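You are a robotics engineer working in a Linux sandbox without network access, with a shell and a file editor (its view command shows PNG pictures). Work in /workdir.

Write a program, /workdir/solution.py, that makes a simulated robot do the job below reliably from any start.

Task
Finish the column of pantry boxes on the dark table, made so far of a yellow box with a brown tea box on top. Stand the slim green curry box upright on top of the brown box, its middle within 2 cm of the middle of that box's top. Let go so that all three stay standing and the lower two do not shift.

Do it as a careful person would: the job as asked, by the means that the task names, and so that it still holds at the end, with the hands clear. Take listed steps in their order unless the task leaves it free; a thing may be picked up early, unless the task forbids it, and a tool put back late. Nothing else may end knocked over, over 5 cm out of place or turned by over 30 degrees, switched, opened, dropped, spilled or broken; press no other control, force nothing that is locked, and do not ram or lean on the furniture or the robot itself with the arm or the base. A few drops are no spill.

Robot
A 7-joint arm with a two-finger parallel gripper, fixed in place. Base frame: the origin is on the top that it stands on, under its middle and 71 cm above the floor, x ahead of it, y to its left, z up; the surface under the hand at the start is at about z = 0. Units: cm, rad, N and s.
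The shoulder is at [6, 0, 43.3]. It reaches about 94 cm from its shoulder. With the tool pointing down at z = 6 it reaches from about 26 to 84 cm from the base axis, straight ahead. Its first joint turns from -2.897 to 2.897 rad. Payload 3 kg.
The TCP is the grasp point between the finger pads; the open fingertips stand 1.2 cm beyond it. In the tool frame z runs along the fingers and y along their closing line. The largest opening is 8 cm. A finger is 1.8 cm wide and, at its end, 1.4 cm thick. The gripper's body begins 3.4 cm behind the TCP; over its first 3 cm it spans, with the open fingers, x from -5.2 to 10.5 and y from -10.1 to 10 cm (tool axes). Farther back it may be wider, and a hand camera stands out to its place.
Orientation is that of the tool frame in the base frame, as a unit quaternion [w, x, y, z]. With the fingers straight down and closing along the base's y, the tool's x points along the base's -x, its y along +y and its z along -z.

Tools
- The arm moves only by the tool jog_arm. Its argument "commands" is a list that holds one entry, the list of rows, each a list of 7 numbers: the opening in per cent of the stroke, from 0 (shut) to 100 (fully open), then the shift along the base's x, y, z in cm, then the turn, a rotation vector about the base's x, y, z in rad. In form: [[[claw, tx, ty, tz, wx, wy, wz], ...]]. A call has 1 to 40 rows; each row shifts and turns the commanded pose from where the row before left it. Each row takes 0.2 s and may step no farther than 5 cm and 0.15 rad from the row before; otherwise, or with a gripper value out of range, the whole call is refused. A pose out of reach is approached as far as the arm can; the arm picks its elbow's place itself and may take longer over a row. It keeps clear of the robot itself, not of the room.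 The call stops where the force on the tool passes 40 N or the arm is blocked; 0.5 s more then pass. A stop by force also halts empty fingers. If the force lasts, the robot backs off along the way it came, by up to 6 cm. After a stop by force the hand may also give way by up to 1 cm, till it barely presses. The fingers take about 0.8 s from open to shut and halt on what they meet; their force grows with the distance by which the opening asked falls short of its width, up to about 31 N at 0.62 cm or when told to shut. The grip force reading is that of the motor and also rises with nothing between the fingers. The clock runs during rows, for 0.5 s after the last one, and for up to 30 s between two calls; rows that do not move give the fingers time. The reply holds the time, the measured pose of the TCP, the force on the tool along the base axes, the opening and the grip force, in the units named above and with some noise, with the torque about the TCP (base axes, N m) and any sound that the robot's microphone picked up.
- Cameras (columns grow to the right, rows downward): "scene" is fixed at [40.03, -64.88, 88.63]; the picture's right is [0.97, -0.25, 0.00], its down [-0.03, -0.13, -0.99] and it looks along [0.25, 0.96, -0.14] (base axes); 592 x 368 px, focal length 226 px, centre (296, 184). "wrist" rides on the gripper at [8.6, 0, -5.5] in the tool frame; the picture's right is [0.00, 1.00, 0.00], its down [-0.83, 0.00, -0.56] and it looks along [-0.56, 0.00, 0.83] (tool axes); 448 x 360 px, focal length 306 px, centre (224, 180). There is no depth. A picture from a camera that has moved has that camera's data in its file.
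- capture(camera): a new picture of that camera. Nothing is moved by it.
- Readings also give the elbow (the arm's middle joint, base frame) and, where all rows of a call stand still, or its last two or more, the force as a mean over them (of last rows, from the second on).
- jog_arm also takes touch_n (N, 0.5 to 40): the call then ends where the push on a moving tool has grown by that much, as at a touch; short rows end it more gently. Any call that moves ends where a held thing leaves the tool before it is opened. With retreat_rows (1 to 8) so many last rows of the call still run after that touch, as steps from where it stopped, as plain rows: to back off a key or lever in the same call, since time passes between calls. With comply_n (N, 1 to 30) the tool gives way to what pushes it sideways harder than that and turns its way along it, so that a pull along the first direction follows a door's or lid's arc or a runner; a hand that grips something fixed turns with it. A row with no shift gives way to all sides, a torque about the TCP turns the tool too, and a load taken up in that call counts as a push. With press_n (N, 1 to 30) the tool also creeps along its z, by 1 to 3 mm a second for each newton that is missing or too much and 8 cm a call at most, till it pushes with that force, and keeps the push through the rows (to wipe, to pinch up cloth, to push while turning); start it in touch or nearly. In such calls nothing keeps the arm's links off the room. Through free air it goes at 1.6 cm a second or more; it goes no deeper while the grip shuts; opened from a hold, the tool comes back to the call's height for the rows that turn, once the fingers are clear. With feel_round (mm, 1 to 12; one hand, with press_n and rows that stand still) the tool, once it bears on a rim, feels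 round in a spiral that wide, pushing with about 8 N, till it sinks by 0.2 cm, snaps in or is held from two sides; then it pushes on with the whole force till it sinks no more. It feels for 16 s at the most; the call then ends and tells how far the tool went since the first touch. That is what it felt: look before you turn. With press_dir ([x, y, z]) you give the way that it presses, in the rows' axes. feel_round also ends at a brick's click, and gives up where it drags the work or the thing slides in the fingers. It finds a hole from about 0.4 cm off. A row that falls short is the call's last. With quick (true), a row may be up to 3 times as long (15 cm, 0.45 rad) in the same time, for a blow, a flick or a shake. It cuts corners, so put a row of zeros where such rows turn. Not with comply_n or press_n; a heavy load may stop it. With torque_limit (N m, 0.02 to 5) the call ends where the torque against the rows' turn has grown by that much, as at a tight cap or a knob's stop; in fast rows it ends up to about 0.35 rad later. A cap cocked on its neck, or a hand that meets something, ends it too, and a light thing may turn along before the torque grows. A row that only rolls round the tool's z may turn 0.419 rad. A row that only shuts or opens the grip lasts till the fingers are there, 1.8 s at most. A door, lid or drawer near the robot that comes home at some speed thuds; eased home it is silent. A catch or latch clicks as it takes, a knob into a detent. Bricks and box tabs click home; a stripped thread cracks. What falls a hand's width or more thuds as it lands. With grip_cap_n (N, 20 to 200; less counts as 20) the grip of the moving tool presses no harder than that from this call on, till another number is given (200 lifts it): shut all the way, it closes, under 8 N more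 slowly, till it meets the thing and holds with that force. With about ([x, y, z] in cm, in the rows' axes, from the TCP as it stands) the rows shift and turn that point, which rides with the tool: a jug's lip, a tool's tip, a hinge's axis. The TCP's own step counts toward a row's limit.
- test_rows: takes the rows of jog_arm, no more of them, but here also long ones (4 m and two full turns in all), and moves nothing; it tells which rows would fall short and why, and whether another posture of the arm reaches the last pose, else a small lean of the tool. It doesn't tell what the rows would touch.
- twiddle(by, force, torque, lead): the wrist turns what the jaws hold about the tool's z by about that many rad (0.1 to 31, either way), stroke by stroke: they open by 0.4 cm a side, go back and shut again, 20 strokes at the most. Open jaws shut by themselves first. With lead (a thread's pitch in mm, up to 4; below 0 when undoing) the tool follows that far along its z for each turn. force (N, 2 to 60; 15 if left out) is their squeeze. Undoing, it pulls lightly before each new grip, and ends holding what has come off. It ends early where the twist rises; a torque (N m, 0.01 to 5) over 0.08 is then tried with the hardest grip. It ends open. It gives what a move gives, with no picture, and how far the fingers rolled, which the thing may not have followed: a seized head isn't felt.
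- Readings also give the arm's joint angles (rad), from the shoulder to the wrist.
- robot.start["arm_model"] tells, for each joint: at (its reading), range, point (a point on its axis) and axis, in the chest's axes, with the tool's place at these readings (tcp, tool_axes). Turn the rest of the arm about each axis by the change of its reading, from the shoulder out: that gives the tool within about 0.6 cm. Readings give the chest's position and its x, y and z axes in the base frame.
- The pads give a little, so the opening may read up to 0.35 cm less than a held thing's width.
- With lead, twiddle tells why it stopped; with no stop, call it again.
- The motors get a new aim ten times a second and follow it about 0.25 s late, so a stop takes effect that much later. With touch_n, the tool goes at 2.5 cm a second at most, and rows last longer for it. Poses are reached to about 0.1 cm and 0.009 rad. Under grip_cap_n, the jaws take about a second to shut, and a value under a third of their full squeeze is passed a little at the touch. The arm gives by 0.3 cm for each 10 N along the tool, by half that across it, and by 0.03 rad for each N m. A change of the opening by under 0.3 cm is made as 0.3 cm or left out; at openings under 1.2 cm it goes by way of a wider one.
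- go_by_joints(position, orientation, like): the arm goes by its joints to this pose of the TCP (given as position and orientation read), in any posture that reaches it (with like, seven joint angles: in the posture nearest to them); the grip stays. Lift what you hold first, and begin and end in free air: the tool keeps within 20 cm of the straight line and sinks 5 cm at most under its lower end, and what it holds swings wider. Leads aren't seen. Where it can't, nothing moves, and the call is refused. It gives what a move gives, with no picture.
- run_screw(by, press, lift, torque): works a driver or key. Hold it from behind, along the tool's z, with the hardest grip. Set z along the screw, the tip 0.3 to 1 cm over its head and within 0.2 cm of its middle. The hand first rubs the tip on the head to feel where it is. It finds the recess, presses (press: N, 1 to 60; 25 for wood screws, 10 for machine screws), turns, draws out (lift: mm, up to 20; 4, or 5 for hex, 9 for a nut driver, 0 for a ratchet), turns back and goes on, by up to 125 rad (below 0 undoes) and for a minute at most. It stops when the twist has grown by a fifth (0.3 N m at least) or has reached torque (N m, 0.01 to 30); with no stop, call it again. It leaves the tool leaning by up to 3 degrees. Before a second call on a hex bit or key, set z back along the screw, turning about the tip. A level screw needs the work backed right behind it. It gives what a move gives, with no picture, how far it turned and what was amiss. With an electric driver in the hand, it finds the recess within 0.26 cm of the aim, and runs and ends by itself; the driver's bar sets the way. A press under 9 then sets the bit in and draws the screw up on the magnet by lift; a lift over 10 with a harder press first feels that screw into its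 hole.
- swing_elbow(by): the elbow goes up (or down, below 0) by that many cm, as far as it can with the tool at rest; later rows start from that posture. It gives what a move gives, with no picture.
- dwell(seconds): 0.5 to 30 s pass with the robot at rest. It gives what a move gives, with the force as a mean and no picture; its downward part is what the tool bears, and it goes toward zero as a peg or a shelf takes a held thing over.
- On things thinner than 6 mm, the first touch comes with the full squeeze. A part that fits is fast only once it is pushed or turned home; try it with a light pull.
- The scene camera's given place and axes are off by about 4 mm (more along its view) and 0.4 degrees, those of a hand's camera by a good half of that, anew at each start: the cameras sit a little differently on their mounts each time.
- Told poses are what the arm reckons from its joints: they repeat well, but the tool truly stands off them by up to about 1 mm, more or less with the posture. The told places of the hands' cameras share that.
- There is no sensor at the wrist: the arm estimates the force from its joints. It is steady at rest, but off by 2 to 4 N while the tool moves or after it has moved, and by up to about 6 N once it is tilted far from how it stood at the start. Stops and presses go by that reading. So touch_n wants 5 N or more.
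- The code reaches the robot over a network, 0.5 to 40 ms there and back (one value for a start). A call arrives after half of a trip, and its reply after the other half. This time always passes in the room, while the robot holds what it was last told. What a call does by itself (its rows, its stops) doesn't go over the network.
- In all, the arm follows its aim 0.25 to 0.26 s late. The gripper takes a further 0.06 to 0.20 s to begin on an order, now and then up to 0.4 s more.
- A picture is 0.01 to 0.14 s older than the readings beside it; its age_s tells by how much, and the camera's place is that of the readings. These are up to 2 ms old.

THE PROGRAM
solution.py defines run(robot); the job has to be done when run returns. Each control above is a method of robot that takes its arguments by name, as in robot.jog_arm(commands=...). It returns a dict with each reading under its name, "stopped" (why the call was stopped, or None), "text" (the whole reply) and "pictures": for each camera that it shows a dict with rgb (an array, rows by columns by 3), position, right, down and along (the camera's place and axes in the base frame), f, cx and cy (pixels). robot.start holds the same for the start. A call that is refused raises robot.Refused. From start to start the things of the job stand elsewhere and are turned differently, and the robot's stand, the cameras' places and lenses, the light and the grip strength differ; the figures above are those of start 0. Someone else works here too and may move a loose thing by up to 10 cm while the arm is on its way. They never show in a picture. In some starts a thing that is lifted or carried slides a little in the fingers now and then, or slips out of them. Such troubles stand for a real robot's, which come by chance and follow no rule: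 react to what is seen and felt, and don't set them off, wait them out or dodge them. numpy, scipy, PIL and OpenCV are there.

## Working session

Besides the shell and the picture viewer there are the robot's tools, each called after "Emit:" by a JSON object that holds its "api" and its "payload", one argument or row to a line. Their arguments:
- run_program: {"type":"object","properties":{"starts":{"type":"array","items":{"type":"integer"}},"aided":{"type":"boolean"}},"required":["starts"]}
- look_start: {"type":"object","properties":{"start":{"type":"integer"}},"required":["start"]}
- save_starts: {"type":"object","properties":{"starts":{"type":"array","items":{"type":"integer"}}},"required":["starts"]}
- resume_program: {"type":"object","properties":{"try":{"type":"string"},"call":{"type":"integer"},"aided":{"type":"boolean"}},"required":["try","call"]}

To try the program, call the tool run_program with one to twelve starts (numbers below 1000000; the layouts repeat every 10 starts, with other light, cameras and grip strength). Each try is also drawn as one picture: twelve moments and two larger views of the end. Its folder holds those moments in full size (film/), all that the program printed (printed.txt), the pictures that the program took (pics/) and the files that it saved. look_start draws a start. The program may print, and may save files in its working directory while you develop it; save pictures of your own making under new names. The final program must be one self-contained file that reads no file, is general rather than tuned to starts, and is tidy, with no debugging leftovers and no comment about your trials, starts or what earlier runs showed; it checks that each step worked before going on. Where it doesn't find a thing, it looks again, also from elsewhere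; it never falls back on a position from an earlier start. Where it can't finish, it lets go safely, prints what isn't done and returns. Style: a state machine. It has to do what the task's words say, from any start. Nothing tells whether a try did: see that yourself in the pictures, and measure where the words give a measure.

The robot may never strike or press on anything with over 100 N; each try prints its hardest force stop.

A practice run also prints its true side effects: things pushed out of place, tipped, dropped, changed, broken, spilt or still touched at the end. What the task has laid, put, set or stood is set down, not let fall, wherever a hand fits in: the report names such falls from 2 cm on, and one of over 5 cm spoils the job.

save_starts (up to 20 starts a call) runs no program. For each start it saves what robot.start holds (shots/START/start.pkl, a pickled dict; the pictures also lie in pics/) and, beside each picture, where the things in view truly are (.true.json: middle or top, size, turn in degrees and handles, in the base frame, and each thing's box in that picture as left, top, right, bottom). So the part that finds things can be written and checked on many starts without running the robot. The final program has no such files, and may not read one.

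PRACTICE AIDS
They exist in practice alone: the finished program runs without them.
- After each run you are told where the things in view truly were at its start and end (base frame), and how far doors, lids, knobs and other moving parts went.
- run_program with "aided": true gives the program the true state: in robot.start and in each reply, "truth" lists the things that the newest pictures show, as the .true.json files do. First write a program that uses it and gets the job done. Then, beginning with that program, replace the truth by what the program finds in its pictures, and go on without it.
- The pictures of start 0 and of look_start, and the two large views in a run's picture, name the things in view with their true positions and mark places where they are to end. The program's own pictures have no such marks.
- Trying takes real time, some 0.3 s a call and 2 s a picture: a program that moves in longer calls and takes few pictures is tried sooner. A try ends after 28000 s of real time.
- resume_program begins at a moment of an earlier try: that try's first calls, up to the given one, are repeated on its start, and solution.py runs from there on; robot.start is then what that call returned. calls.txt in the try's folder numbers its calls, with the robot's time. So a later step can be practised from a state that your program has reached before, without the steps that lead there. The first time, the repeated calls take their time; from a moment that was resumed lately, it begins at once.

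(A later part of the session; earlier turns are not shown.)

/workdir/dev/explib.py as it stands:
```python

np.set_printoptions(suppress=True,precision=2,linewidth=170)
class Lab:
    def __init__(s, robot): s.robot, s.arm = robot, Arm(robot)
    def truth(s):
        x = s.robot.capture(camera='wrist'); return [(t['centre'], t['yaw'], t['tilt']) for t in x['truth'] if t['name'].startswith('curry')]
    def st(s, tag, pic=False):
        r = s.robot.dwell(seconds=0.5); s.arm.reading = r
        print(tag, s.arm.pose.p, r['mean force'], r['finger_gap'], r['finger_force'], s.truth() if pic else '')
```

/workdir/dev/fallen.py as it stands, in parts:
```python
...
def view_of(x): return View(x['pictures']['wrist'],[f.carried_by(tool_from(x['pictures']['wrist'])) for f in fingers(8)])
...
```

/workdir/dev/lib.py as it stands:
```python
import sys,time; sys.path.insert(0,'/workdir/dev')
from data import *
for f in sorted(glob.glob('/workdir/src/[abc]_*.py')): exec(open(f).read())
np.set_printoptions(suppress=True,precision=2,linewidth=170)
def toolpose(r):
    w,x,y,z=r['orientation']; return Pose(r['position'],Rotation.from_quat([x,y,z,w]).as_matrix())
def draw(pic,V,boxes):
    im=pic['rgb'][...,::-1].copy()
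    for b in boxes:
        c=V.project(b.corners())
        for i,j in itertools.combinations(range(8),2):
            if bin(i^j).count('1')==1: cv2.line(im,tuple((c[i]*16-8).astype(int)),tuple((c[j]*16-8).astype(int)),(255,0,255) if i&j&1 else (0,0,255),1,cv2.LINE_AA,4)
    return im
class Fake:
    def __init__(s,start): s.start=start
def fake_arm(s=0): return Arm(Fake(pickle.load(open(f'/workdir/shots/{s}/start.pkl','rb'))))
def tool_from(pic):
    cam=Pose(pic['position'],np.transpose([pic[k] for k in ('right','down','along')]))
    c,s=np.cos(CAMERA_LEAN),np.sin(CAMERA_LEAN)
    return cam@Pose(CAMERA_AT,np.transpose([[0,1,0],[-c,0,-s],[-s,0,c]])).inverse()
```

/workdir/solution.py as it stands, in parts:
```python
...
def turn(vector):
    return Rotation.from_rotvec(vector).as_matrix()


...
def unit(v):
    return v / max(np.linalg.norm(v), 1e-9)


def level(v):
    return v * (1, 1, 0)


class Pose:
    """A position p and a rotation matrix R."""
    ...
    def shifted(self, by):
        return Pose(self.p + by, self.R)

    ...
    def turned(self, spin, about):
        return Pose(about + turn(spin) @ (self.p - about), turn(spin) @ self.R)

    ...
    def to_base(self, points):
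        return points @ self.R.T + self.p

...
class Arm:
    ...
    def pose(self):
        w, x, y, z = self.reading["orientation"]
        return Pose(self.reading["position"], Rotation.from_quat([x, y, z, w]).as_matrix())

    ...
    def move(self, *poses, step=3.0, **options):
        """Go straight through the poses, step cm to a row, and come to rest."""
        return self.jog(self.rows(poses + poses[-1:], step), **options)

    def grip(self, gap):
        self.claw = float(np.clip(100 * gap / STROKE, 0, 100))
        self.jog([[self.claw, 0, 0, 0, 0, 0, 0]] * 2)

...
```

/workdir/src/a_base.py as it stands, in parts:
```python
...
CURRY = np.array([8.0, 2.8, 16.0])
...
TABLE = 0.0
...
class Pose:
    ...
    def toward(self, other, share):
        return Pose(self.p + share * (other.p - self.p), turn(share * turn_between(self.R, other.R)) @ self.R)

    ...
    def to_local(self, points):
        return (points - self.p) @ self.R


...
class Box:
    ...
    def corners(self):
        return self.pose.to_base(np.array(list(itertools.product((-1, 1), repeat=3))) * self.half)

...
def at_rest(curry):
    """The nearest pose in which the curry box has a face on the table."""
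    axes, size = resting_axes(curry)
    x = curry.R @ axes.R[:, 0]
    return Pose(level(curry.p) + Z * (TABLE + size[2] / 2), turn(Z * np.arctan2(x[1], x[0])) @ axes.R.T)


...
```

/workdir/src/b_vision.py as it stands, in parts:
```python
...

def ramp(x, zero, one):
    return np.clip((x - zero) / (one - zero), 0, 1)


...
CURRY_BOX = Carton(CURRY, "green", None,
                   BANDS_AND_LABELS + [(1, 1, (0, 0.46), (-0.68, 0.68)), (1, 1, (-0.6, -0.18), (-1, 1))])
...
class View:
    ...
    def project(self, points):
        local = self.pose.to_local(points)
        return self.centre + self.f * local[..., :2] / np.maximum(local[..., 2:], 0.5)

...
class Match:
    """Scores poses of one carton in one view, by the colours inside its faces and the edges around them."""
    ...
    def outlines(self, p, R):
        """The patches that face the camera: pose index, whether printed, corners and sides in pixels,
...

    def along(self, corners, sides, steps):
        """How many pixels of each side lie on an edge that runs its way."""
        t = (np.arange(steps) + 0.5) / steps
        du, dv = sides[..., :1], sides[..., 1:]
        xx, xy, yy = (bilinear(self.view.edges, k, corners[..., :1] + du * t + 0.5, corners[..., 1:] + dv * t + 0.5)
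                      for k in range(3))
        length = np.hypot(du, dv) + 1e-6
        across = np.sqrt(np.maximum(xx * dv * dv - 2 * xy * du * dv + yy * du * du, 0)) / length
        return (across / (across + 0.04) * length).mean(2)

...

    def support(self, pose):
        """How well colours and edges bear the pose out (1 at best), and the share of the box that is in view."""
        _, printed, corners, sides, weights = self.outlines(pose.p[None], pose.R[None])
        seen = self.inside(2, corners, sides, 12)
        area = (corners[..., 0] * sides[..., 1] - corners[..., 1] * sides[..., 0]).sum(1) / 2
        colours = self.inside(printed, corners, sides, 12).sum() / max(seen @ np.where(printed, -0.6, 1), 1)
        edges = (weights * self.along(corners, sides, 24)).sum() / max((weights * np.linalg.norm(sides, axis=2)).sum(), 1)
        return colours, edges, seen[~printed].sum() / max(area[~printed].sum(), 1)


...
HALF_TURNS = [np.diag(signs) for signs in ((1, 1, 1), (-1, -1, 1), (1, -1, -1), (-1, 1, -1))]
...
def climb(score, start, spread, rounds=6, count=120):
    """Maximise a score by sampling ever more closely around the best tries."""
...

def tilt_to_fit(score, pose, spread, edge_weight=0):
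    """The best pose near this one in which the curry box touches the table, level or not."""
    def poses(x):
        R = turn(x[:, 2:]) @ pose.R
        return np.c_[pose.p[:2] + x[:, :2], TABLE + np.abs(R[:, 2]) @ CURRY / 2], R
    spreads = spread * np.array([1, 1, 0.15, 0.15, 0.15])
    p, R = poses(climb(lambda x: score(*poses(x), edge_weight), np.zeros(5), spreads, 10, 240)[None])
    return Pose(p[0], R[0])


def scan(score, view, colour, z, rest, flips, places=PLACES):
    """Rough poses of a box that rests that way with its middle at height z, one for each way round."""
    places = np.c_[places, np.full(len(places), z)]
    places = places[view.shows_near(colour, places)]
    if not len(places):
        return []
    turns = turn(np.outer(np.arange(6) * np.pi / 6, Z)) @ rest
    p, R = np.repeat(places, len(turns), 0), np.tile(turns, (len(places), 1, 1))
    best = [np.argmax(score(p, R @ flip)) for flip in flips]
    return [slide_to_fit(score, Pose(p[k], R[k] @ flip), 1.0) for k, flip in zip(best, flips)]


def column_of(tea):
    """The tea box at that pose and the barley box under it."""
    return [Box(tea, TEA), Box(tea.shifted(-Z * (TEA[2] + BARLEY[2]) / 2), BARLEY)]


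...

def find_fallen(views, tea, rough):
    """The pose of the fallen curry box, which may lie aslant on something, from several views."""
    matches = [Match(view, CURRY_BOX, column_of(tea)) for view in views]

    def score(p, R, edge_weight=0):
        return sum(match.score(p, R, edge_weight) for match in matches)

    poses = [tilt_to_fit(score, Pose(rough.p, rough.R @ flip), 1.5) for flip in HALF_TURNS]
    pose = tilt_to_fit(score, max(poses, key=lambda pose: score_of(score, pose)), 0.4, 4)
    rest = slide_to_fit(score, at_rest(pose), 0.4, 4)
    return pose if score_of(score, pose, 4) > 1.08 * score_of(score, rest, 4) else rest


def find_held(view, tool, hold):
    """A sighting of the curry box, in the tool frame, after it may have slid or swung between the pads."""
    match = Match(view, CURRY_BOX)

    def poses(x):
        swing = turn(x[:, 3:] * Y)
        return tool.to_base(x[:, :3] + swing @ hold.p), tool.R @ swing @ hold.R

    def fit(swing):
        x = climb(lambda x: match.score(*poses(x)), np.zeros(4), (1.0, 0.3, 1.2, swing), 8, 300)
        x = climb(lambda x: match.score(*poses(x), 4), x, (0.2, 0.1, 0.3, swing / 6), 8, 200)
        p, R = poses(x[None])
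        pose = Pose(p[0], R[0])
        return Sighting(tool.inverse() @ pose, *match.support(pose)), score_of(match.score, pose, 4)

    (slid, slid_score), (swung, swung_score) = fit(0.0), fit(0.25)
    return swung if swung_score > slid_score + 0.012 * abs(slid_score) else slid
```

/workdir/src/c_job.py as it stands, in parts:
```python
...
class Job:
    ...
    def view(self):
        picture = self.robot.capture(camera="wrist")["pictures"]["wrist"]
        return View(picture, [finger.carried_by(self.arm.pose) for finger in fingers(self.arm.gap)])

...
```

```bash
cd /workdir && cat > dev/exp.py <<'E'

def run(robot):
    L = Lab(robot); arm = L.arm
    P = arm.pose; T = P.shifted((2.8+1.39-1.6-P.p[2])*Z)
    for k in range(8):
        arm.move(T,step=0.1,touch_n=30); print(arm.pose.p, arm.reading['wrist_force'], arm.reading['stopped'])
        if arm.pose.p[2]<T.p[2]+0.1 or arm.reading['wrist_force'][2]>25: break
    arm.grip(0); L.st('shut',True)
    arm.move(arm.pose.shifted(2.5*Z),step=.5); L.st('up',True)
    arm.move(arm.pose.shifted((-2,-12,0)),step=.7); L.st('away',True)
    arm.move(Pose((*arm.pose.p[:2],T.p[2]+0.3),P.R),step=.3); 
    arm.grip(8); L.st('open',True)
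    P = arm.pose; d = np.array([-0.14,0.99,0]); tip = P.to_base(np.array([-0.9*np.sign(P.R[2,0]),0,1.2])); print(tip)
    c = np.array(L.truth()[0][0]); foot = level(c+8*d); print(foot)
    ax = np.cross(-d,Z)
    for a0,a1 in ((0,.8),(.8,1.4),(1.4,np.pi/2)):
        arm.move(*[P.shifted(foot+turn(ax*a)@(tip-foot)-tip) for a in np.linspace(a0,a1,6)],step=.8); L.st(a1,True)
    print(arm.joints)
E
cat src/[abc]_*.py dev/explib.py dev/exp.py > solution.py
```

```text
(no output)
```

Emit:
{"api": "resume_program", "payload": {
  "try": "050_start36",
  "call": 83,
  "aided": true
}}

```text
start 36: the program ran to its end; ended at 165 s after 26 calls; force stops 1, the hardest at 40 N; side effects: curry tipped; picture: runs/056_start36/film.png
truly, at the start (base frame, cm): curry roux box middle [18.8, 60.9, 8.0], turned 180.0 degrees; roasted tea box middle [30.0, 50.0, 21.0], turned 180.0 degrees
truly, at the end (base frame, cm): curry roux box middle [16.2, 35.4, 1.4], turned 174.0 degrees; roasted tea box middle [31.7, 49.6, 21.0], turned -162.0 degrees; barley tea box middle [30.2, 49.9, 7.5], turned -177.0 degrees; rice ball plunger middle [6.7, 43.1, 2.5], turned 90.0 degrees; rice ball mould middle [1.8, 53.0, 2.0], turned 90.0 degrees; folded dumpling skin middle [7.5, 65.0, 0.4], turned 90.0 degrees; cooked rice portion middle [-7.0, 64.0, 2.5], turned 90.0 degrees; soy sauce dish middle [-7.0, 64.0, 0.9], turned 90.0 degrees; dumpling press middle [6.8, 77.0, 0.9], turned 90.0 degrees; dumpling press leaf middle [1.4, 77.0, 1.1], turned to -0.0 degrees (shut 0.0, open 180.0); rice cooker middle [-24.0, 40.0, 8.3], turned 90.0 degrees; rice cooker lid middle [-26.9, 40.0, 18.4], turned to -0.0 degrees (shut 0.0, open 88.0)
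truly, parts that move: dumpling press leaf turns from 0 (shut) to 180 (open) degrees: -0 at the start, -0 to -0 on the way, -0 at the end; rice cooker lid turns from 0 (shut) to 88 (open) degrees: -0 at the start, -0 to -0 on the way, -0 at the end
[21.27 39.57  3.22] [-1.7, -0.6, 16.2] None
[21.29 39.57  2.91] [0.2, 1.3, 24.4] None
[21.26 39.57  2.62] [-1.2, 3.1, 24.9] None
shut [21.26 39.56  2.5 ] [-0.19, 1.28, 23.93] 7.98 24.8 [([20.4, 46.0, 1.4], -172.0, 90)]
up [21.12 39.39  4.11] [1.36, 2.3, -0.98] 7.98 23.8 [([20.2, 45.8, 3.0], -172.0, 90)]
away [19.21 27.28  4.14] [0.53, 1.42, 0.42] 0.0 18.2 [([16.1, 35.4, 1.4], 174.0, 90)]
open [19.21 27.27  4.12] [0.92, 1.95, 1.62] 8.0 0.0 [([16.2, 35.3, 1.4], 174.0, 90)]
[19.26 26.71  2.73]
[15.08 43.22  0.  ]
0.8 [18.24 34.31 14.28] [1.67, 1.44, 1.29] 8.0 0.0 [([16.2, 35.4, 1.4], 174.0, 90)]
1.4 [16.84 43.84 18.58] [1.68, 2.1, 1.96] 8.0 0.0 [([16.2, 35.4, 1.4], 174.0, 90)]
1.5707963267948966 [16.52 46.77 18.32] [0.06, 2.72, -0.01] 8.0 0.0 [([16.2, 35.4, 1.4], 174.0, 90)]
[ 1.38  0.29  0.06  2.54  0.79  0.11 -1.06]
```

Emit:
{"api": "resume_program", "payload": {
  "try": "050_start36",
  "call": 83,
  "aided": true
}}

```text
start 36: the program ran to its end; ended at 164 s after 26 calls; force stops 1, the hardest at 40 N; side effects: curry is still touched; picture: runs/057_start36/film.png
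truly, at the start (base frame, cm): curry roux box middle [18.8, 60.9, 8.0], turned 180.0 degrees; roasted tea box middle [30.0, 50.0, 21.0], turned 180.0 degrees
truly, at the end (base frame, cm): curry roux box middle [16.9, 42.5, 8.2], turned -171.0 degrees; roasted tea box middle [31.7, 49.6, 21.0], turned -162.0 degrees; barley tea box middle [30.2, 49.9, 7.5], turned -177.0 degrees; rice ball plunger middle [6.7, 43.1, 2.5], turned 90.0 degrees; rice ball mould middle [1.8, 53.0, 2.0], turned 90.0 degrees; folded dumpling skin middle [7.5, 65.0, 0.4], turned 90.0 degrees; cooked rice portion middle [-7.0, 64.0, 2.5], turned 90.0 degrees; soy sauce dish middle [-7.0, 64.0, 0.9], turned 90.0 degrees; dumpling press middle [6.8, 77.0, 0.9], turned 90.0 degrees; dumpling press leaf middle [1.4, 77.0, 1.1], turned to -0.0 degrees (shut 0.0, open 180.0); rice cooker middle [-24.0, 40.0, 8.3], turned 90.0 degrees; rice cooker lid middle [-26.9, 40.0, 18.4], turned to -0.0 degrees (shut 0.0, open 88.0)
truly, parts that move: dumpling press leaf turns from 0 (shut) to 180 (open) degrees: -0 at the start, -0 to -0 on the way, -0 at the end; rice cooker lid turns from 0 (shut) to 88 (open) degrees: -0 at the start, -0 to -0 on the way, -0 at the end
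[21.27 39.57  3.22] [-1.7, -0.6, 16.2] None
[21.29 39.57  2.91] [0.2, 1.3, 24.4] None
[21.26 39.57  2.62] [-1.2, 3.1, 24.9] None
shut [21.26 39.56  2.5 ] [-0.19, 1.28, 23.93] 7.98 24.8 [([20.4, 46.0, 1.4], -172.0, 90)]
up [21.12 39.34  4.09] [1.35, 2.12, -0.77] 7.98 23.8 [([20.2, 45.8, 3.0], -172.0, 90)]
away [19.16 27.32  4.16] [0.08, 1.66, -1.4] 7.98 23.7 [([18.2, 33.8, 3.0], -172.0, 90)]
open [19.14 27.32  2.87] [0.38, 1.93, -0.18] 8.0 0.1 [([18.2, 33.8, 1.6], -171.0, 89)]
[19.18 26.76  1.48]
[17.08 41.72  0.  ]
0.8 [18.4  32.91 13.23] [-0.29, 3.03, -0.49] 8.0 0.0 [([17.7, 36.7, 6.9], -171.0, 43)]
1.4 [17.15 41.19 16.59] [0.63, 1.9, 0.42] 8.0 0.1 [([17.0, 40.9, 8.2], -171.0, 9)]
1.5707963267948966 [16.9  43.77 16.46] [-0.8, 0.77, -0.34] 8.0 0.1 [([16.9, 42.5, 8.2], -171.0, 2)]
[ 1.27  0.31  0.18  2.57  1.06  0.05 -1.33]
```

```bash
cd /workdir && cat > dev/exp.py <<'E'

def run(robot):
    L = Lab(robot); arm = L.arm
    arm.move(arm.pose.shifted(1.0*Z),step=.5)
    P = arm.pose; L.st('s',True)
    c = P.to_base(np.array([0.5*np.sign(-P.R[2,0]),0,0.7]))
    y,x,z = P.R[:,1],P.R[:,0],P.R[:,2]
    def wig(tag,ax,amp,n,step):
        arm.move(*[P.turned(amp*(-1)**k*ax,c) for k in range(n)],P,step=step); L.st(tag,True)
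    robot.dwell(seconds=20); L.st('wait',True)
    wig('y .14',y,.139,10,3.5); wig('y .14',y,.139,10,3.5)
    wig('y .07',y,.069,20,3.5); wig('y .07',y,.069,20,3.5)
    wig('y .3 slow',y,.3,4,1.5)
    wig('z .07',Z,.069,20,3.5); 
    wig('x .07',unit(level(x)),.069,20,3.5); 
    wig('x .14',unit(level(x)),.139,10,3.5); 
E
cat src/[abc]_*.py dev/explib.py dev/exp.py > solution.py
```

```text
(no output)
```

Emit:
{"api": "resume_program", "payload": {
  "try": "057_start36",
  "call": 109,
  "aided": true
}}

```text
start 36: the program ran to its end; ended at 249 s after 31 calls; force stops 1, the hardest at 40 N; side effects: none; picture: runs/058_start36/film.png
truly, at the start (base frame, cm): curry roux box middle [18.8, 60.9, 8.0], turned 180.0 degrees; roasted tea box middle [30.0, 50.0, 21.0], turned 180.0 degrees
truly, at the end (base frame, cm): curry roux box middle [16.7, 43.9, 8.0], turned -172.0 degrees; roasted tea box middle [31.7, 49.6, 21.0], turned -162.0 degrees; barley tea box middle [30.2, 49.9, 7.5], turned -177.0 degrees; rice ball plunger middle [6.7, 43.1, 2.5], turned 90.0 degrees; rice ball mould middle [1.8, 53.0, 2.0], turned 90.0 degrees; cooked rice portion middle [-7.0, 64.0, 2.5], turned 90.0 degrees; soy sauce dish middle [-7.0, 64.0, 0.9], turned 90.0 degrees; dumpling press middle [6.8, 77.0, 0.9], turned 90.0 degrees; dumpling press leaf middle [1.4, 77.0, 1.1], turned to -0.0 degrees (shut 0.0, open 180.0); rice cooker middle [-24.0, 40.0, 8.3], turned 90.0 degrees; rice cooker lid middle [-26.9, 40.0, 18.4], turned to -0.0 degrees (shut 0.0, open 88.0)
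truly, parts that move: dumpling press leaf turns from 0 (shut) to 180 (open) degrees: -0 at the start, -0 to -0 on the way, -0 at the end; rice cooker lid turns from 0 (shut) to 88 (open) degrees: -0 at the start, -0 to -0 on the way, -0 at the end
s [16.87 43.77 17.41] [0.96, 1.67, 0.09] 8.0 0.0 [([16.8, 43.0, 8.2], -172.0, 7)]
wait [16.87 43.77 17.42] [0.82, 1.68, 0.61] 8.0 0.1 [([16.8, 43.0, 8.2], -172.0, 6)]
y .14 [16.87 43.75 17.45] [0.25, 2.5, 1.59] 8.0 0.2 [([16.5, 43.9, 8.0], -172.0, 0)]
y .14 [16.84 43.75 17.4 ] [-0.63, 2.92, 1.86] 8.0 0.1 [([16.5, 43.9, 8.0], -172.0, 0)]
y .07 [16.88 43.8  17.39] [0.32, 2.43, 2.93] 8.0 0.1 [([16.6, 43.9, 8.0], -172.0, 0)]
y .07 [16.81 43.75 17.43] [0.82, 3.28, 2.06] 8.0 0.0 [([16.6, 43.9, 8.0], -172.0, 0)]
y .3 slow [16.86 43.73 17.38] [-0.51, 0.9, 1.31] 8.0 0.0 [([16.6, 43.9, 8.0], -172.0, 0)]
z .07 [16.85 43.82 17.38] [-0.11, 2.14, 2.42] 8.0 0.1 [([16.6, 43.9, 8.0], -172.0, 0)]
x .07 [16.81 43.76 17.46] [-1.02, 1.19, 1.48] 8.0 0.1 [([16.6, 43.9, 8.0], -172.0, 0)]
x .14 [16.9  43.78 17.41] [0.26, 2.64, 1.51] 8.0 0.1 [([16.7, 43.9, 8.0], -172.0, 0)]
```

```bash
cd /workdir && cat > /tmp/t.py <<'E'
import sys; sys.path.insert(0,'/workdir/dev')
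from fallen import *
rows=[]
for d in ('runs/045_start211',):
    P=[x for x in pickle.load(open(d+'/pics.pkl','rb')) if 'wrist' in x['pictures']][-3:]
    T=[t_ for t_ in P[-1]['truth'] if t_['name'].startswith('curry')][0]
    R=turn(Z*np.radians(-97))@turn(X*np.radians(-86)); 
    for s in (1,-1):
        R=turn(Z*np.radians(-97))@turn(X*s*np.radians(86)); print(R[:,2],R[:,1])
        if R[0,2]<0: break
    p=Pose(T['centre'],R)
    def crop(im,v):
        m=v.project(p.p).astype(int); return cv2.resize(im[m[1]-70:m[1]+70,m[0]-70:m[0]+70],None,fx=3,fy=3,interpolation=cv2.INTER_CUBIC)
    a=[];b=[]
    for x in P:
        v=view_of(x); im=crop(np.ascontiguousarray(x['pictures']['wrist']['rgb']),v)
        m=v.project(p.p).astype(int); uv=((v.project(Box(p,CURRY).corners())-m+70)*3).round().astype(int)
        im=np.uint8(255*(im/255)**.7)
        for q in uv: cv2.circle(im,tuple(map(int,q)),2,(255,0,0),-1)
        a.append(im); b.append(crop(np.uint8(255*np.dstack([v.pale,v.colour['green'],v.pale])),v))
    rows+=[np.hstack(a),np.hstack(b)]
cv2.imwrite('/tmp/f.png',np.vstack(rows)[...,::-1])
E
python /tmp/t.py
```

```text
[-0.99  0.12  0.07] [ 0.07 -0.01  1.  ]
```

View /tmp/f.png

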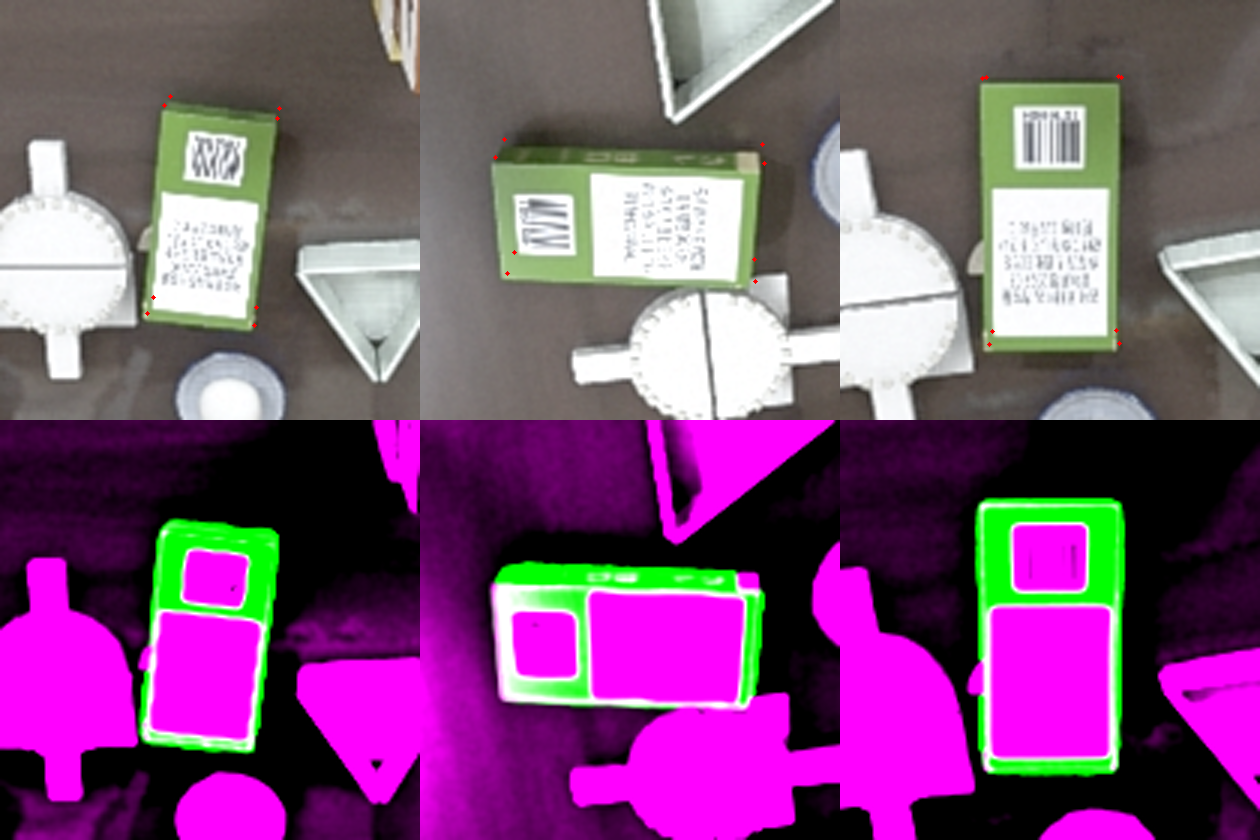

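```bash
cd /workdir && python - <<'E'
s=open('src/b_vision.py').read()
a=s.index('def tilt_to_fit'); b=s.index('def scan(')
s=s[:a]+s[b:]
a=s.index('def find_fallen'); b=s.index('def find_held(')
s=s[:a]+'''def find_fallen(views, tea, rough):
    """The pose of the fallen curry box, which may lie aslant on something, from several views.

    Besides its place and turn, the fit allows for a shift that is common to all the pictures.
    """
    matches = [Match(view, CURRY_BOX, column_of(tea)) for view in views]

    def fit(pose, spread, tilt, edge_weight):
        def poses(x):
            R = turn(x[:, 2:5]) @ pose.R
            return np.c_[pose.p[:2] + x[:, :2], TABLE + np.abs(R[:, 2]) @ CURRY / 2], R

        def score(x):
            p, R = poses(x)
            return sum(match.score(p + x[:, 5:] @ match.view.pose.R[:, :2].T, R, edge_weight) for match in matches)

        x = climb(score, np.zeros(7), (spread, spread, tilt, tilt, spread / 8, 0.2, 0.2), 12, 240)[None]
        p, R = poses(x)
        return score(x)[0], Pose(p[0], R[0])

    _, pose = max((fit(Pose(rough.p, rough.R @ flip), 1.5, 0.2, 0) for flip in HALF_TURNS), key=lambda found: found[0])
    level_score, level_pose = fit(at_rest(pose), 0.4, 0.0, EW)
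    score, pose = max((fit(pose.toward(level_pose, share), 0.3, 0.06, EW) for share in (0, 0.5, 1)), key=lambda found: found[0])
    print(score / level_score, pose.R[2], pose.p)
    return pose if score > 1.05 * level_score else level_pose


'''+s[b:]
s=s.replace('def ramp(','EW = 20\ndef ramp(',1)
open('src/b_vision.py','w').write(s)
E
for e in 8 20 50; do sed -i "s/^EW = .*/EW = $e/" src/b_vision.py; echo EW $e; python dev/fallen.py runs/04[2-6]*; done
```

```text
EW 8
1.0183306720972674 [-0.03  1.    0.07] [20.6  46.16  2.11]
runs/042_start36 [-0.08  0.31  0.  ] [ 0.  1. -0.] 0.0 2.8 [0.0, 2.8] 90 9.8
1.0046123795013857 [-1.   -0.02  0.01] [26.46 64.91  4.08]
runs/043_start220 [ 0.06 -0.17  0.  ] [-1. -0. -0.] 0.0 8.0 [0.0, 8.0] 90 8.3
1.0005297946002463 [1.   0.   0.01] [15.54 58.81  4.08]
runs/044_start221 [0.05 0.12 0.  ] [ 1.  0. -0.] 0.0 8.0 [0.0, 8.0] 90 7.7
1.0761570424502325 [ 0.13 -0.99  0.09] [ 9.09 65.06  2.62]
runs/045_start211 [-0.01  0.06  0.62] [ 0.13 -0.99  0.09] 0.0 5.23 [0.0, 4.1] 86 7.0
1.116369466109777 [ 0.08 -0.99  0.12] [ 9.88 69.78  2.7 ]
runs/046_start221 [0.08 0.08 0.  ] [ 0.08 -0.99  0.12] 0.0 5.4 [0.0, 5.4] 83 8.0
EW 20
1.015126806882211 [-0.04  1.    0.07] [20.59 46.15  2.12]
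runs/042_start36 [-0.09  0.28  0.  ] [-0.  1.  0.] 0.0 2.8 [0.0, 2.8] 90 8.9
1.004331157438071 [-1.   -0.02  0.01] [26.46 64.91  4.09]
runs/043_start220 [ 0.07 -0.16  0.  ] [-1. -0.  0.] 0.0 8.0 [0.0, 8.0] 90 7.6
1.0005752654175881 [1.   0.   0.01] [15.54 58.8   4.07]
runs/044_start221 [0.06 0.11 0.  ] [1. 0. 0.] 0.0 8.0 [0.0, 8.0] 90 7.2
1.0794444477680774 [ 0.13 -0.99  0.09] [ 9.11 65.06  2.61]
runs/045_start211 [0.01 0.06 0.61] [ 0.13 -0.99  0.09] 0.0 5.22 [0.0, 4.1] 86 6.8
1.1184259952596487 [ 0.09 -0.99  0.08] [ 9.92 69.77  2.41]
runs/046_start221 [ 0.12  0.07 -0.29] [ 0.09 -0.99  0.08] 0.0 4.81 [0.0, 5.4] 83 6.9
EW 50
1.013867395135662 [0.05 1.   0.08] [20.62 46.2   2.2 ]
runs/042_start36 [-0.09  0.29  0.  ] [-0.  1.  0.] 0.0 2.8 [0.0, 2.8] 90 7.1
1.0042467057233708 [-1.   -0.01  0.01] [26.45 64.91  4.11]
runs/043_start220 [ 0.07 -0.16  0.  ] [-1.  0.  0.] 0.0 8.0 [0.0, 8.0] 90 5.9
1.0009089585552533 [1.   0.02 0.06] [15.51 58.74  4.49]
runs/044_start221 [0.06 0.1  0.  ] [1. 0. 0.] 0.0 8.0 [0.0, 8.0] 90 5.7
1.081427943599535 [ 0.13 -0.99  0.09] [ 9.11 65.06  2.64]
runs/045_start211 [0.01 0.06 0.64] [ 0.13 -0.99  0.09] 0.0 5.28 [0.0, 4.1] 86 5.4
1.1191226538325938 [ 0.09 -0.99  0.08] [ 9.92 69.77  2.41]
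runs/046_start221 [ 0.12  0.07 -0.29] [ 0.09 -0.99  0.08] 0.0 4.82 [0.0, 5.4] 83 5.6
```

```bash
cd /workdir && python - <<'E'
s=open('src/b_vision.py').read()
s=s.replace('''    def along(self, corners, sides, steps):
        """How many pixels of each side lie on an edge that runs its way."""''','''    def along(self, corners, sides, steps, contrast=0.04):
        """How many pixels of each side lie on an edge of about that contrast or more, which runs its way."""''')
s=s.replace("across / (across + 0.04)","across / (across + contrast)")
s=s.replace('''    def support(self, pose):''','''    def sharpness(self, p, R):
        """How exactly the outlines lie on edges; unlike the score, it gains nothing by nearness to the camera."""
        which, _, corners, sides, weights = self.outlines(p, R)
        total = np.bincount(which, (weights * self.along(corners, sides, 16, CT)).sum(1), len(p))
        return total * self.view.pose.to_local(p)[:, 2]

    def support(self, pose):''')
s=s.replace("def fit(pose, spread, tilt, edge_weight):","def fit(measure, pose, spread, tilt):")
s=s.replace("sum(match.score(p + x[:, 5:] @ match.view.pose.R[:, :2].T, R, edge_weight) for","sum(measure(match, p + x[:, 5:] @ match.view.pose.R[:, :2].T, R) for")
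s=s.replace("fit(Pose(rough.p, rough.R @ flip), 1.5, 0.2, 0)","fit(Match.score, Pose(rough.p, rough.R @ flip), 1.5, 0.2)")
s=s.replace("fit(at_rest(pose), 0.4, 0.0, EW)","fit(Match.sharpness, at_rest(pose), 0.3, 0.0)")
s=s.replace("fit(pose.toward(level_pose, share), 0.3, 0.06, EW)","fit(Match.sharpness, pose.toward(level_pose, share), 0.2, 0.05)")
s=s.replace("EW = 50","CT = 0.3")
open('src/b_vision.py','w').write(s)
E
for e in 0.04 0.15 0.5; do sed -i "s/^CT = .*/CT = $e/" src/b_vision.py; echo CT $e; python dev/fallen.py runs/04[2-6]*; done
```

```text
CT 0.04
1.0091057611493484 [0.   1.   0.01] [20.65 46.13  1.53]
runs/042_start36 [-0.08  0.24  0.  ] [0. 1. 0.] 0.0 2.8 [0.0, 2.8] 90 5.9
1.0029294163017841 [-1.   -0.02  0.  ] [26.45 64.91  4.03]
runs/043_start220 [ 0.05 -0.14  0.  ] [-1. -0. -0.] 0.0 8.0 [0.0, 8.0] 90 6.3
1.0000138658787696 [ 1.  0. -0.] [15.58 58.81  4.  ]
runs/044_start221 [0.08 0.11 0.  ] [1. 0. 0.] 0.0 8.0 [0.0, 8.0] 90 5.0
1.0646272335224567 [ 0.13 -0.99  0.08] [ 9.16 65.07  2.54]
runs/045_start211 [0.06 0.07 0.54] [ 0.13 -0.99  0.08] 0.0 5.08 [0.0, 4.1] 86 5.3
1.1084883462847397 [ 0.07 -0.99  0.08] [ 9.92 69.78  2.35]
runs/046_start221 [ 0.12  0.08 -0.35] [ 0.07 -0.99  0.08] 0.0 4.71 [0.0, 5.4] 83 5.3
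CT 0.15
1.0247194095600902 [0.   1.   0.02] [20.63 46.12  1.59]
runs/042_start36 [-0.03  0.24  0.  ] [ 0.  1. -0.] 0.0 2.8 [0.0, 2.8] 90 6.3
1.0071333603392458 [-1.   -0.01  0.  ] [26.45 64.9   4.02]
runs/043_start220 [ 0.07 -0.18  0.  ] [-1.  0. -0.] 0.0 8.0 [0.0, 8.0] 90 5.8
1.0010394971075243 [1.   0.01 0.01] [15.58 58.81  4.05]
runs/044_start221 [0.08 0.11 0.  ] [1. 0. 0.] 0.0 8.0 [0.0, 8.0] 90 4.8
1.0939279809356055 [ 0.13 -0.99  0.08] [ 9.15 65.07  2.52]
runs/045_start211 [0.05 0.07 0.52] [ 0.13 -0.99  0.08] 0.0 5.05 [0.0, 4.1] 86 4.8
1.1711237946143649 [ 0.07 -0.99  0.08] [ 9.92 69.78  2.34]
runs/046_start221 [ 0.12  0.08 -0.36] [ 0.07 -0.99  0.08] 0.0 4.68 [0.0, 5.4] 83 4.2
CT 0.5
1.0273165007628602 [0.   1.   0.03] [20.63 46.12  1.6 ]
runs/042_start36 [-0.05  0.22  0.  ] [-0.  1.  0.] 0.0 2.8 [0.0, 2.8] 90 4.4
1.0126028707902768 [-1.   -0.01  0.  ] [26.45 64.9   4.02]
runs/043_start220 [ 0.07 -0.18  0.  ] [-1.  0. -0.] 0.0 8.0 [0.0, 8.0] 90 5.5
1.0028429020291953 [1.   0.01 0.01] [15.57 58.81  4.09]
runs/044_start221 [0.08 0.11 0.  ] [1. 0. 0.] 0.0 8.0 [0.0, 8.0] 90 4.2
1.1222645130828577 [ 0.13 -0.99  0.08] [ 9.15 65.07  2.54]
runs/045_start211 [0.05 0.07 0.54] [ 0.13 -0.99  0.08] 0.0 5.07 [0.0, 4.1] 86 4.9
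1.21652411229747 [ 0.06 -0.99  0.12] [ 9.86 69.77  2.58]
runs/046_start221 [ 0.06  0.07 -0.12] [ 0.06 -0.99  0.12] 0.0 5.17 [0.0, 5.4] 83 5.1
```

```bash
cd /workdir && grep -h find_column runs/0[23]*/trace.txt | grep -v None | awk '{print $(NF-2),$(NF-1),$NF}' | sed 's/[cev]//g' | sort -n | awk '$2>0.7||$1>0.4' | head -30; cat dev/cover.py; cat dev/plan.py; ls shots | wc -l; ls dev
```

```text
-0.20 0.73 1.00
-0.18 0.77 1.00
-0.13 0.73 1.00
-0.06 0.76 1.00
-0.06 0.76 1.00
-0.02 0.77 1.00
-0.02 0.79 1.00
-0.01 0.76 1.00
0.01 0.76 1.00
0.05 0.77 1.00
0.24 0.81 1.00
0.30 0.73 1.00
0.39 0.73 0.60
0.40 0.79 1.00
0.40 0.79 1.00
0.41 0.61 0.49
0.42 0.58 0.51
0.45 0.60 0.30
0.45 0.77 0.61
0.46 0.74 0.60
0.47 0.73 0.59
0.47 0.81 1.00
0.48 0.82 1.00
0.49 0.69 0.59
0.50 0.74 0.60
0.51 0.73 0.61
0.51 0.75 0.61
0.51 0.84 1.00
0.52 0.70 0.60
0.52 0.72 0.61
exec(open('/workdir/dev/lib.py').read())
arm=fake_arm(8); tea=Pose((30,50,21))
class FakeClutter(Clutter):
    def __init__(s): pass
    def hides(s,p): return (p[:,0]>39)|(p[:,1]<12)|((p[:,0]<10)&(p[:,2]<7))|(p[:,0]<-12)
def yaw_of(R): return round(np.degrees(np.arctan2(R[1,2],R[0,2])))
if __name__=='__main__':
    pass
    for rest,name in ((FLAT,'flat'),(ON_EDGE,'edge')):
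      for xy in eval(sys.argv[1]):
        for top in range(-180,180,45):
            R=turn(Z*np.radians(top-yaw_of(rest)))@rest; curry=at_rest(Pose((*xy,0),R))
            if clearance(Box(curry,CURRY).skin(),[Pose()],column_of(tea))<0: continue
            t0=time.time()
            try:
                p=Righting(arm,tea,FakeClutter()).plan(curry,7); g=p.grasp.on_box
                print(name,xy,top,'STAND' if is_upright(p.goal) else f'lay{yaw_of(p.goal.R)}',p.goal.p[:2],'h',g.p[2].round(1),'up',g.R[2,2].round(2),'rise',p.rise,'j3',p.start[2].round(1),f'{time.time()-t0:.0f}s',flush=True)
            except AttributeError as e: print(name,xy,top,'NONE',f'{time.time()-t0:.0f}s',flush=True)
exec(open('dev/lib.py').read())
import types
for s,d,T in shots():
    if s>9: break
    j=Job(types.SimpleNamespace(start=d)); j.tea=Pose(T['tea']['centre']); j.curry=Pose(T['curry']['centre'])
    t0=time.time(); g,goal,q=j.plan(); tool=j.curry@g.on_box
    print(s,g.on_box.p,g.on_box.R[:,0],g.opening,'room',round(clearance(HAND,[tool],column_of(j.tea)),2),q,[p.p for p in carry_route(tool,g.on_box.inverse(),goal,j.tea)],round(time.time()-t0,1))
100
aided_job.py
arm.py
col.py
cover.py
data.py
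ev1.py
ev2.py
ev3.py
ev4.py
ev5.py
ev6.py
exp.py
explib.py
faces.py
fallen.py
hand.py
lib.py
links.py
m_scene0.png
m_scene1.png
m_wrist0.png
m_wrist1.png
mont.py
motion.py
plan.py
r0.txt
r1.txt
route.py
show.py
sum.py
t.py
trace.py
vision.py
z.png
```

```bash
cd /workdir && for f in runs/0[23]*/trace.txt; do grep -B2 -E "find_column.* c(-|0.[0-3])" $f | grep -B2 -E "e0\.(7[1-9]|[89])" | grep -E "find_column|pic" | tr '\n' ' ' | cut -c1-260 | sed "s|^|$f |"; echo; done | grep pic | head -20
```

```text
runs/023_start216/trace.txt   pic 9 wrist []    find_column [30.01 50.35 21.  ] rot[ 0.  0. -1.] c0.24 e0.81 v1.00 
runs/023_start217/trace.txt   pic 9 wrist []    find_column [25.24 50.   21.  ] rot[ 0.  0. -0.] c0.39 e0.73 v0.60 
runs/030_start36/trace.txt   pic 16 wrist ['[20.7, 45.9, 1.4] yaw-171.0 tilt90']    find_column [30.15 49.99 21.  ] rot[0. 0. 4.] c0.30 e0.73 v1.00 
runs/035_start218/trace.txt   pic 8 wrist ['[38.6, 58.5, 51.3] yaw-90.0 tilt92']    find_column [35.33 56.31 21.  ] rot[  0.   0. 129.] c-0.20 e0.73 v1.00   pic 14 wrist ['[27.7, 41.2, 71.3] yaw147.0 tilt72']    find_column [41.21 62.47 21.  ] rot[  0.   0. -71.] c-0.18 e0.77 v1.00   pic
```

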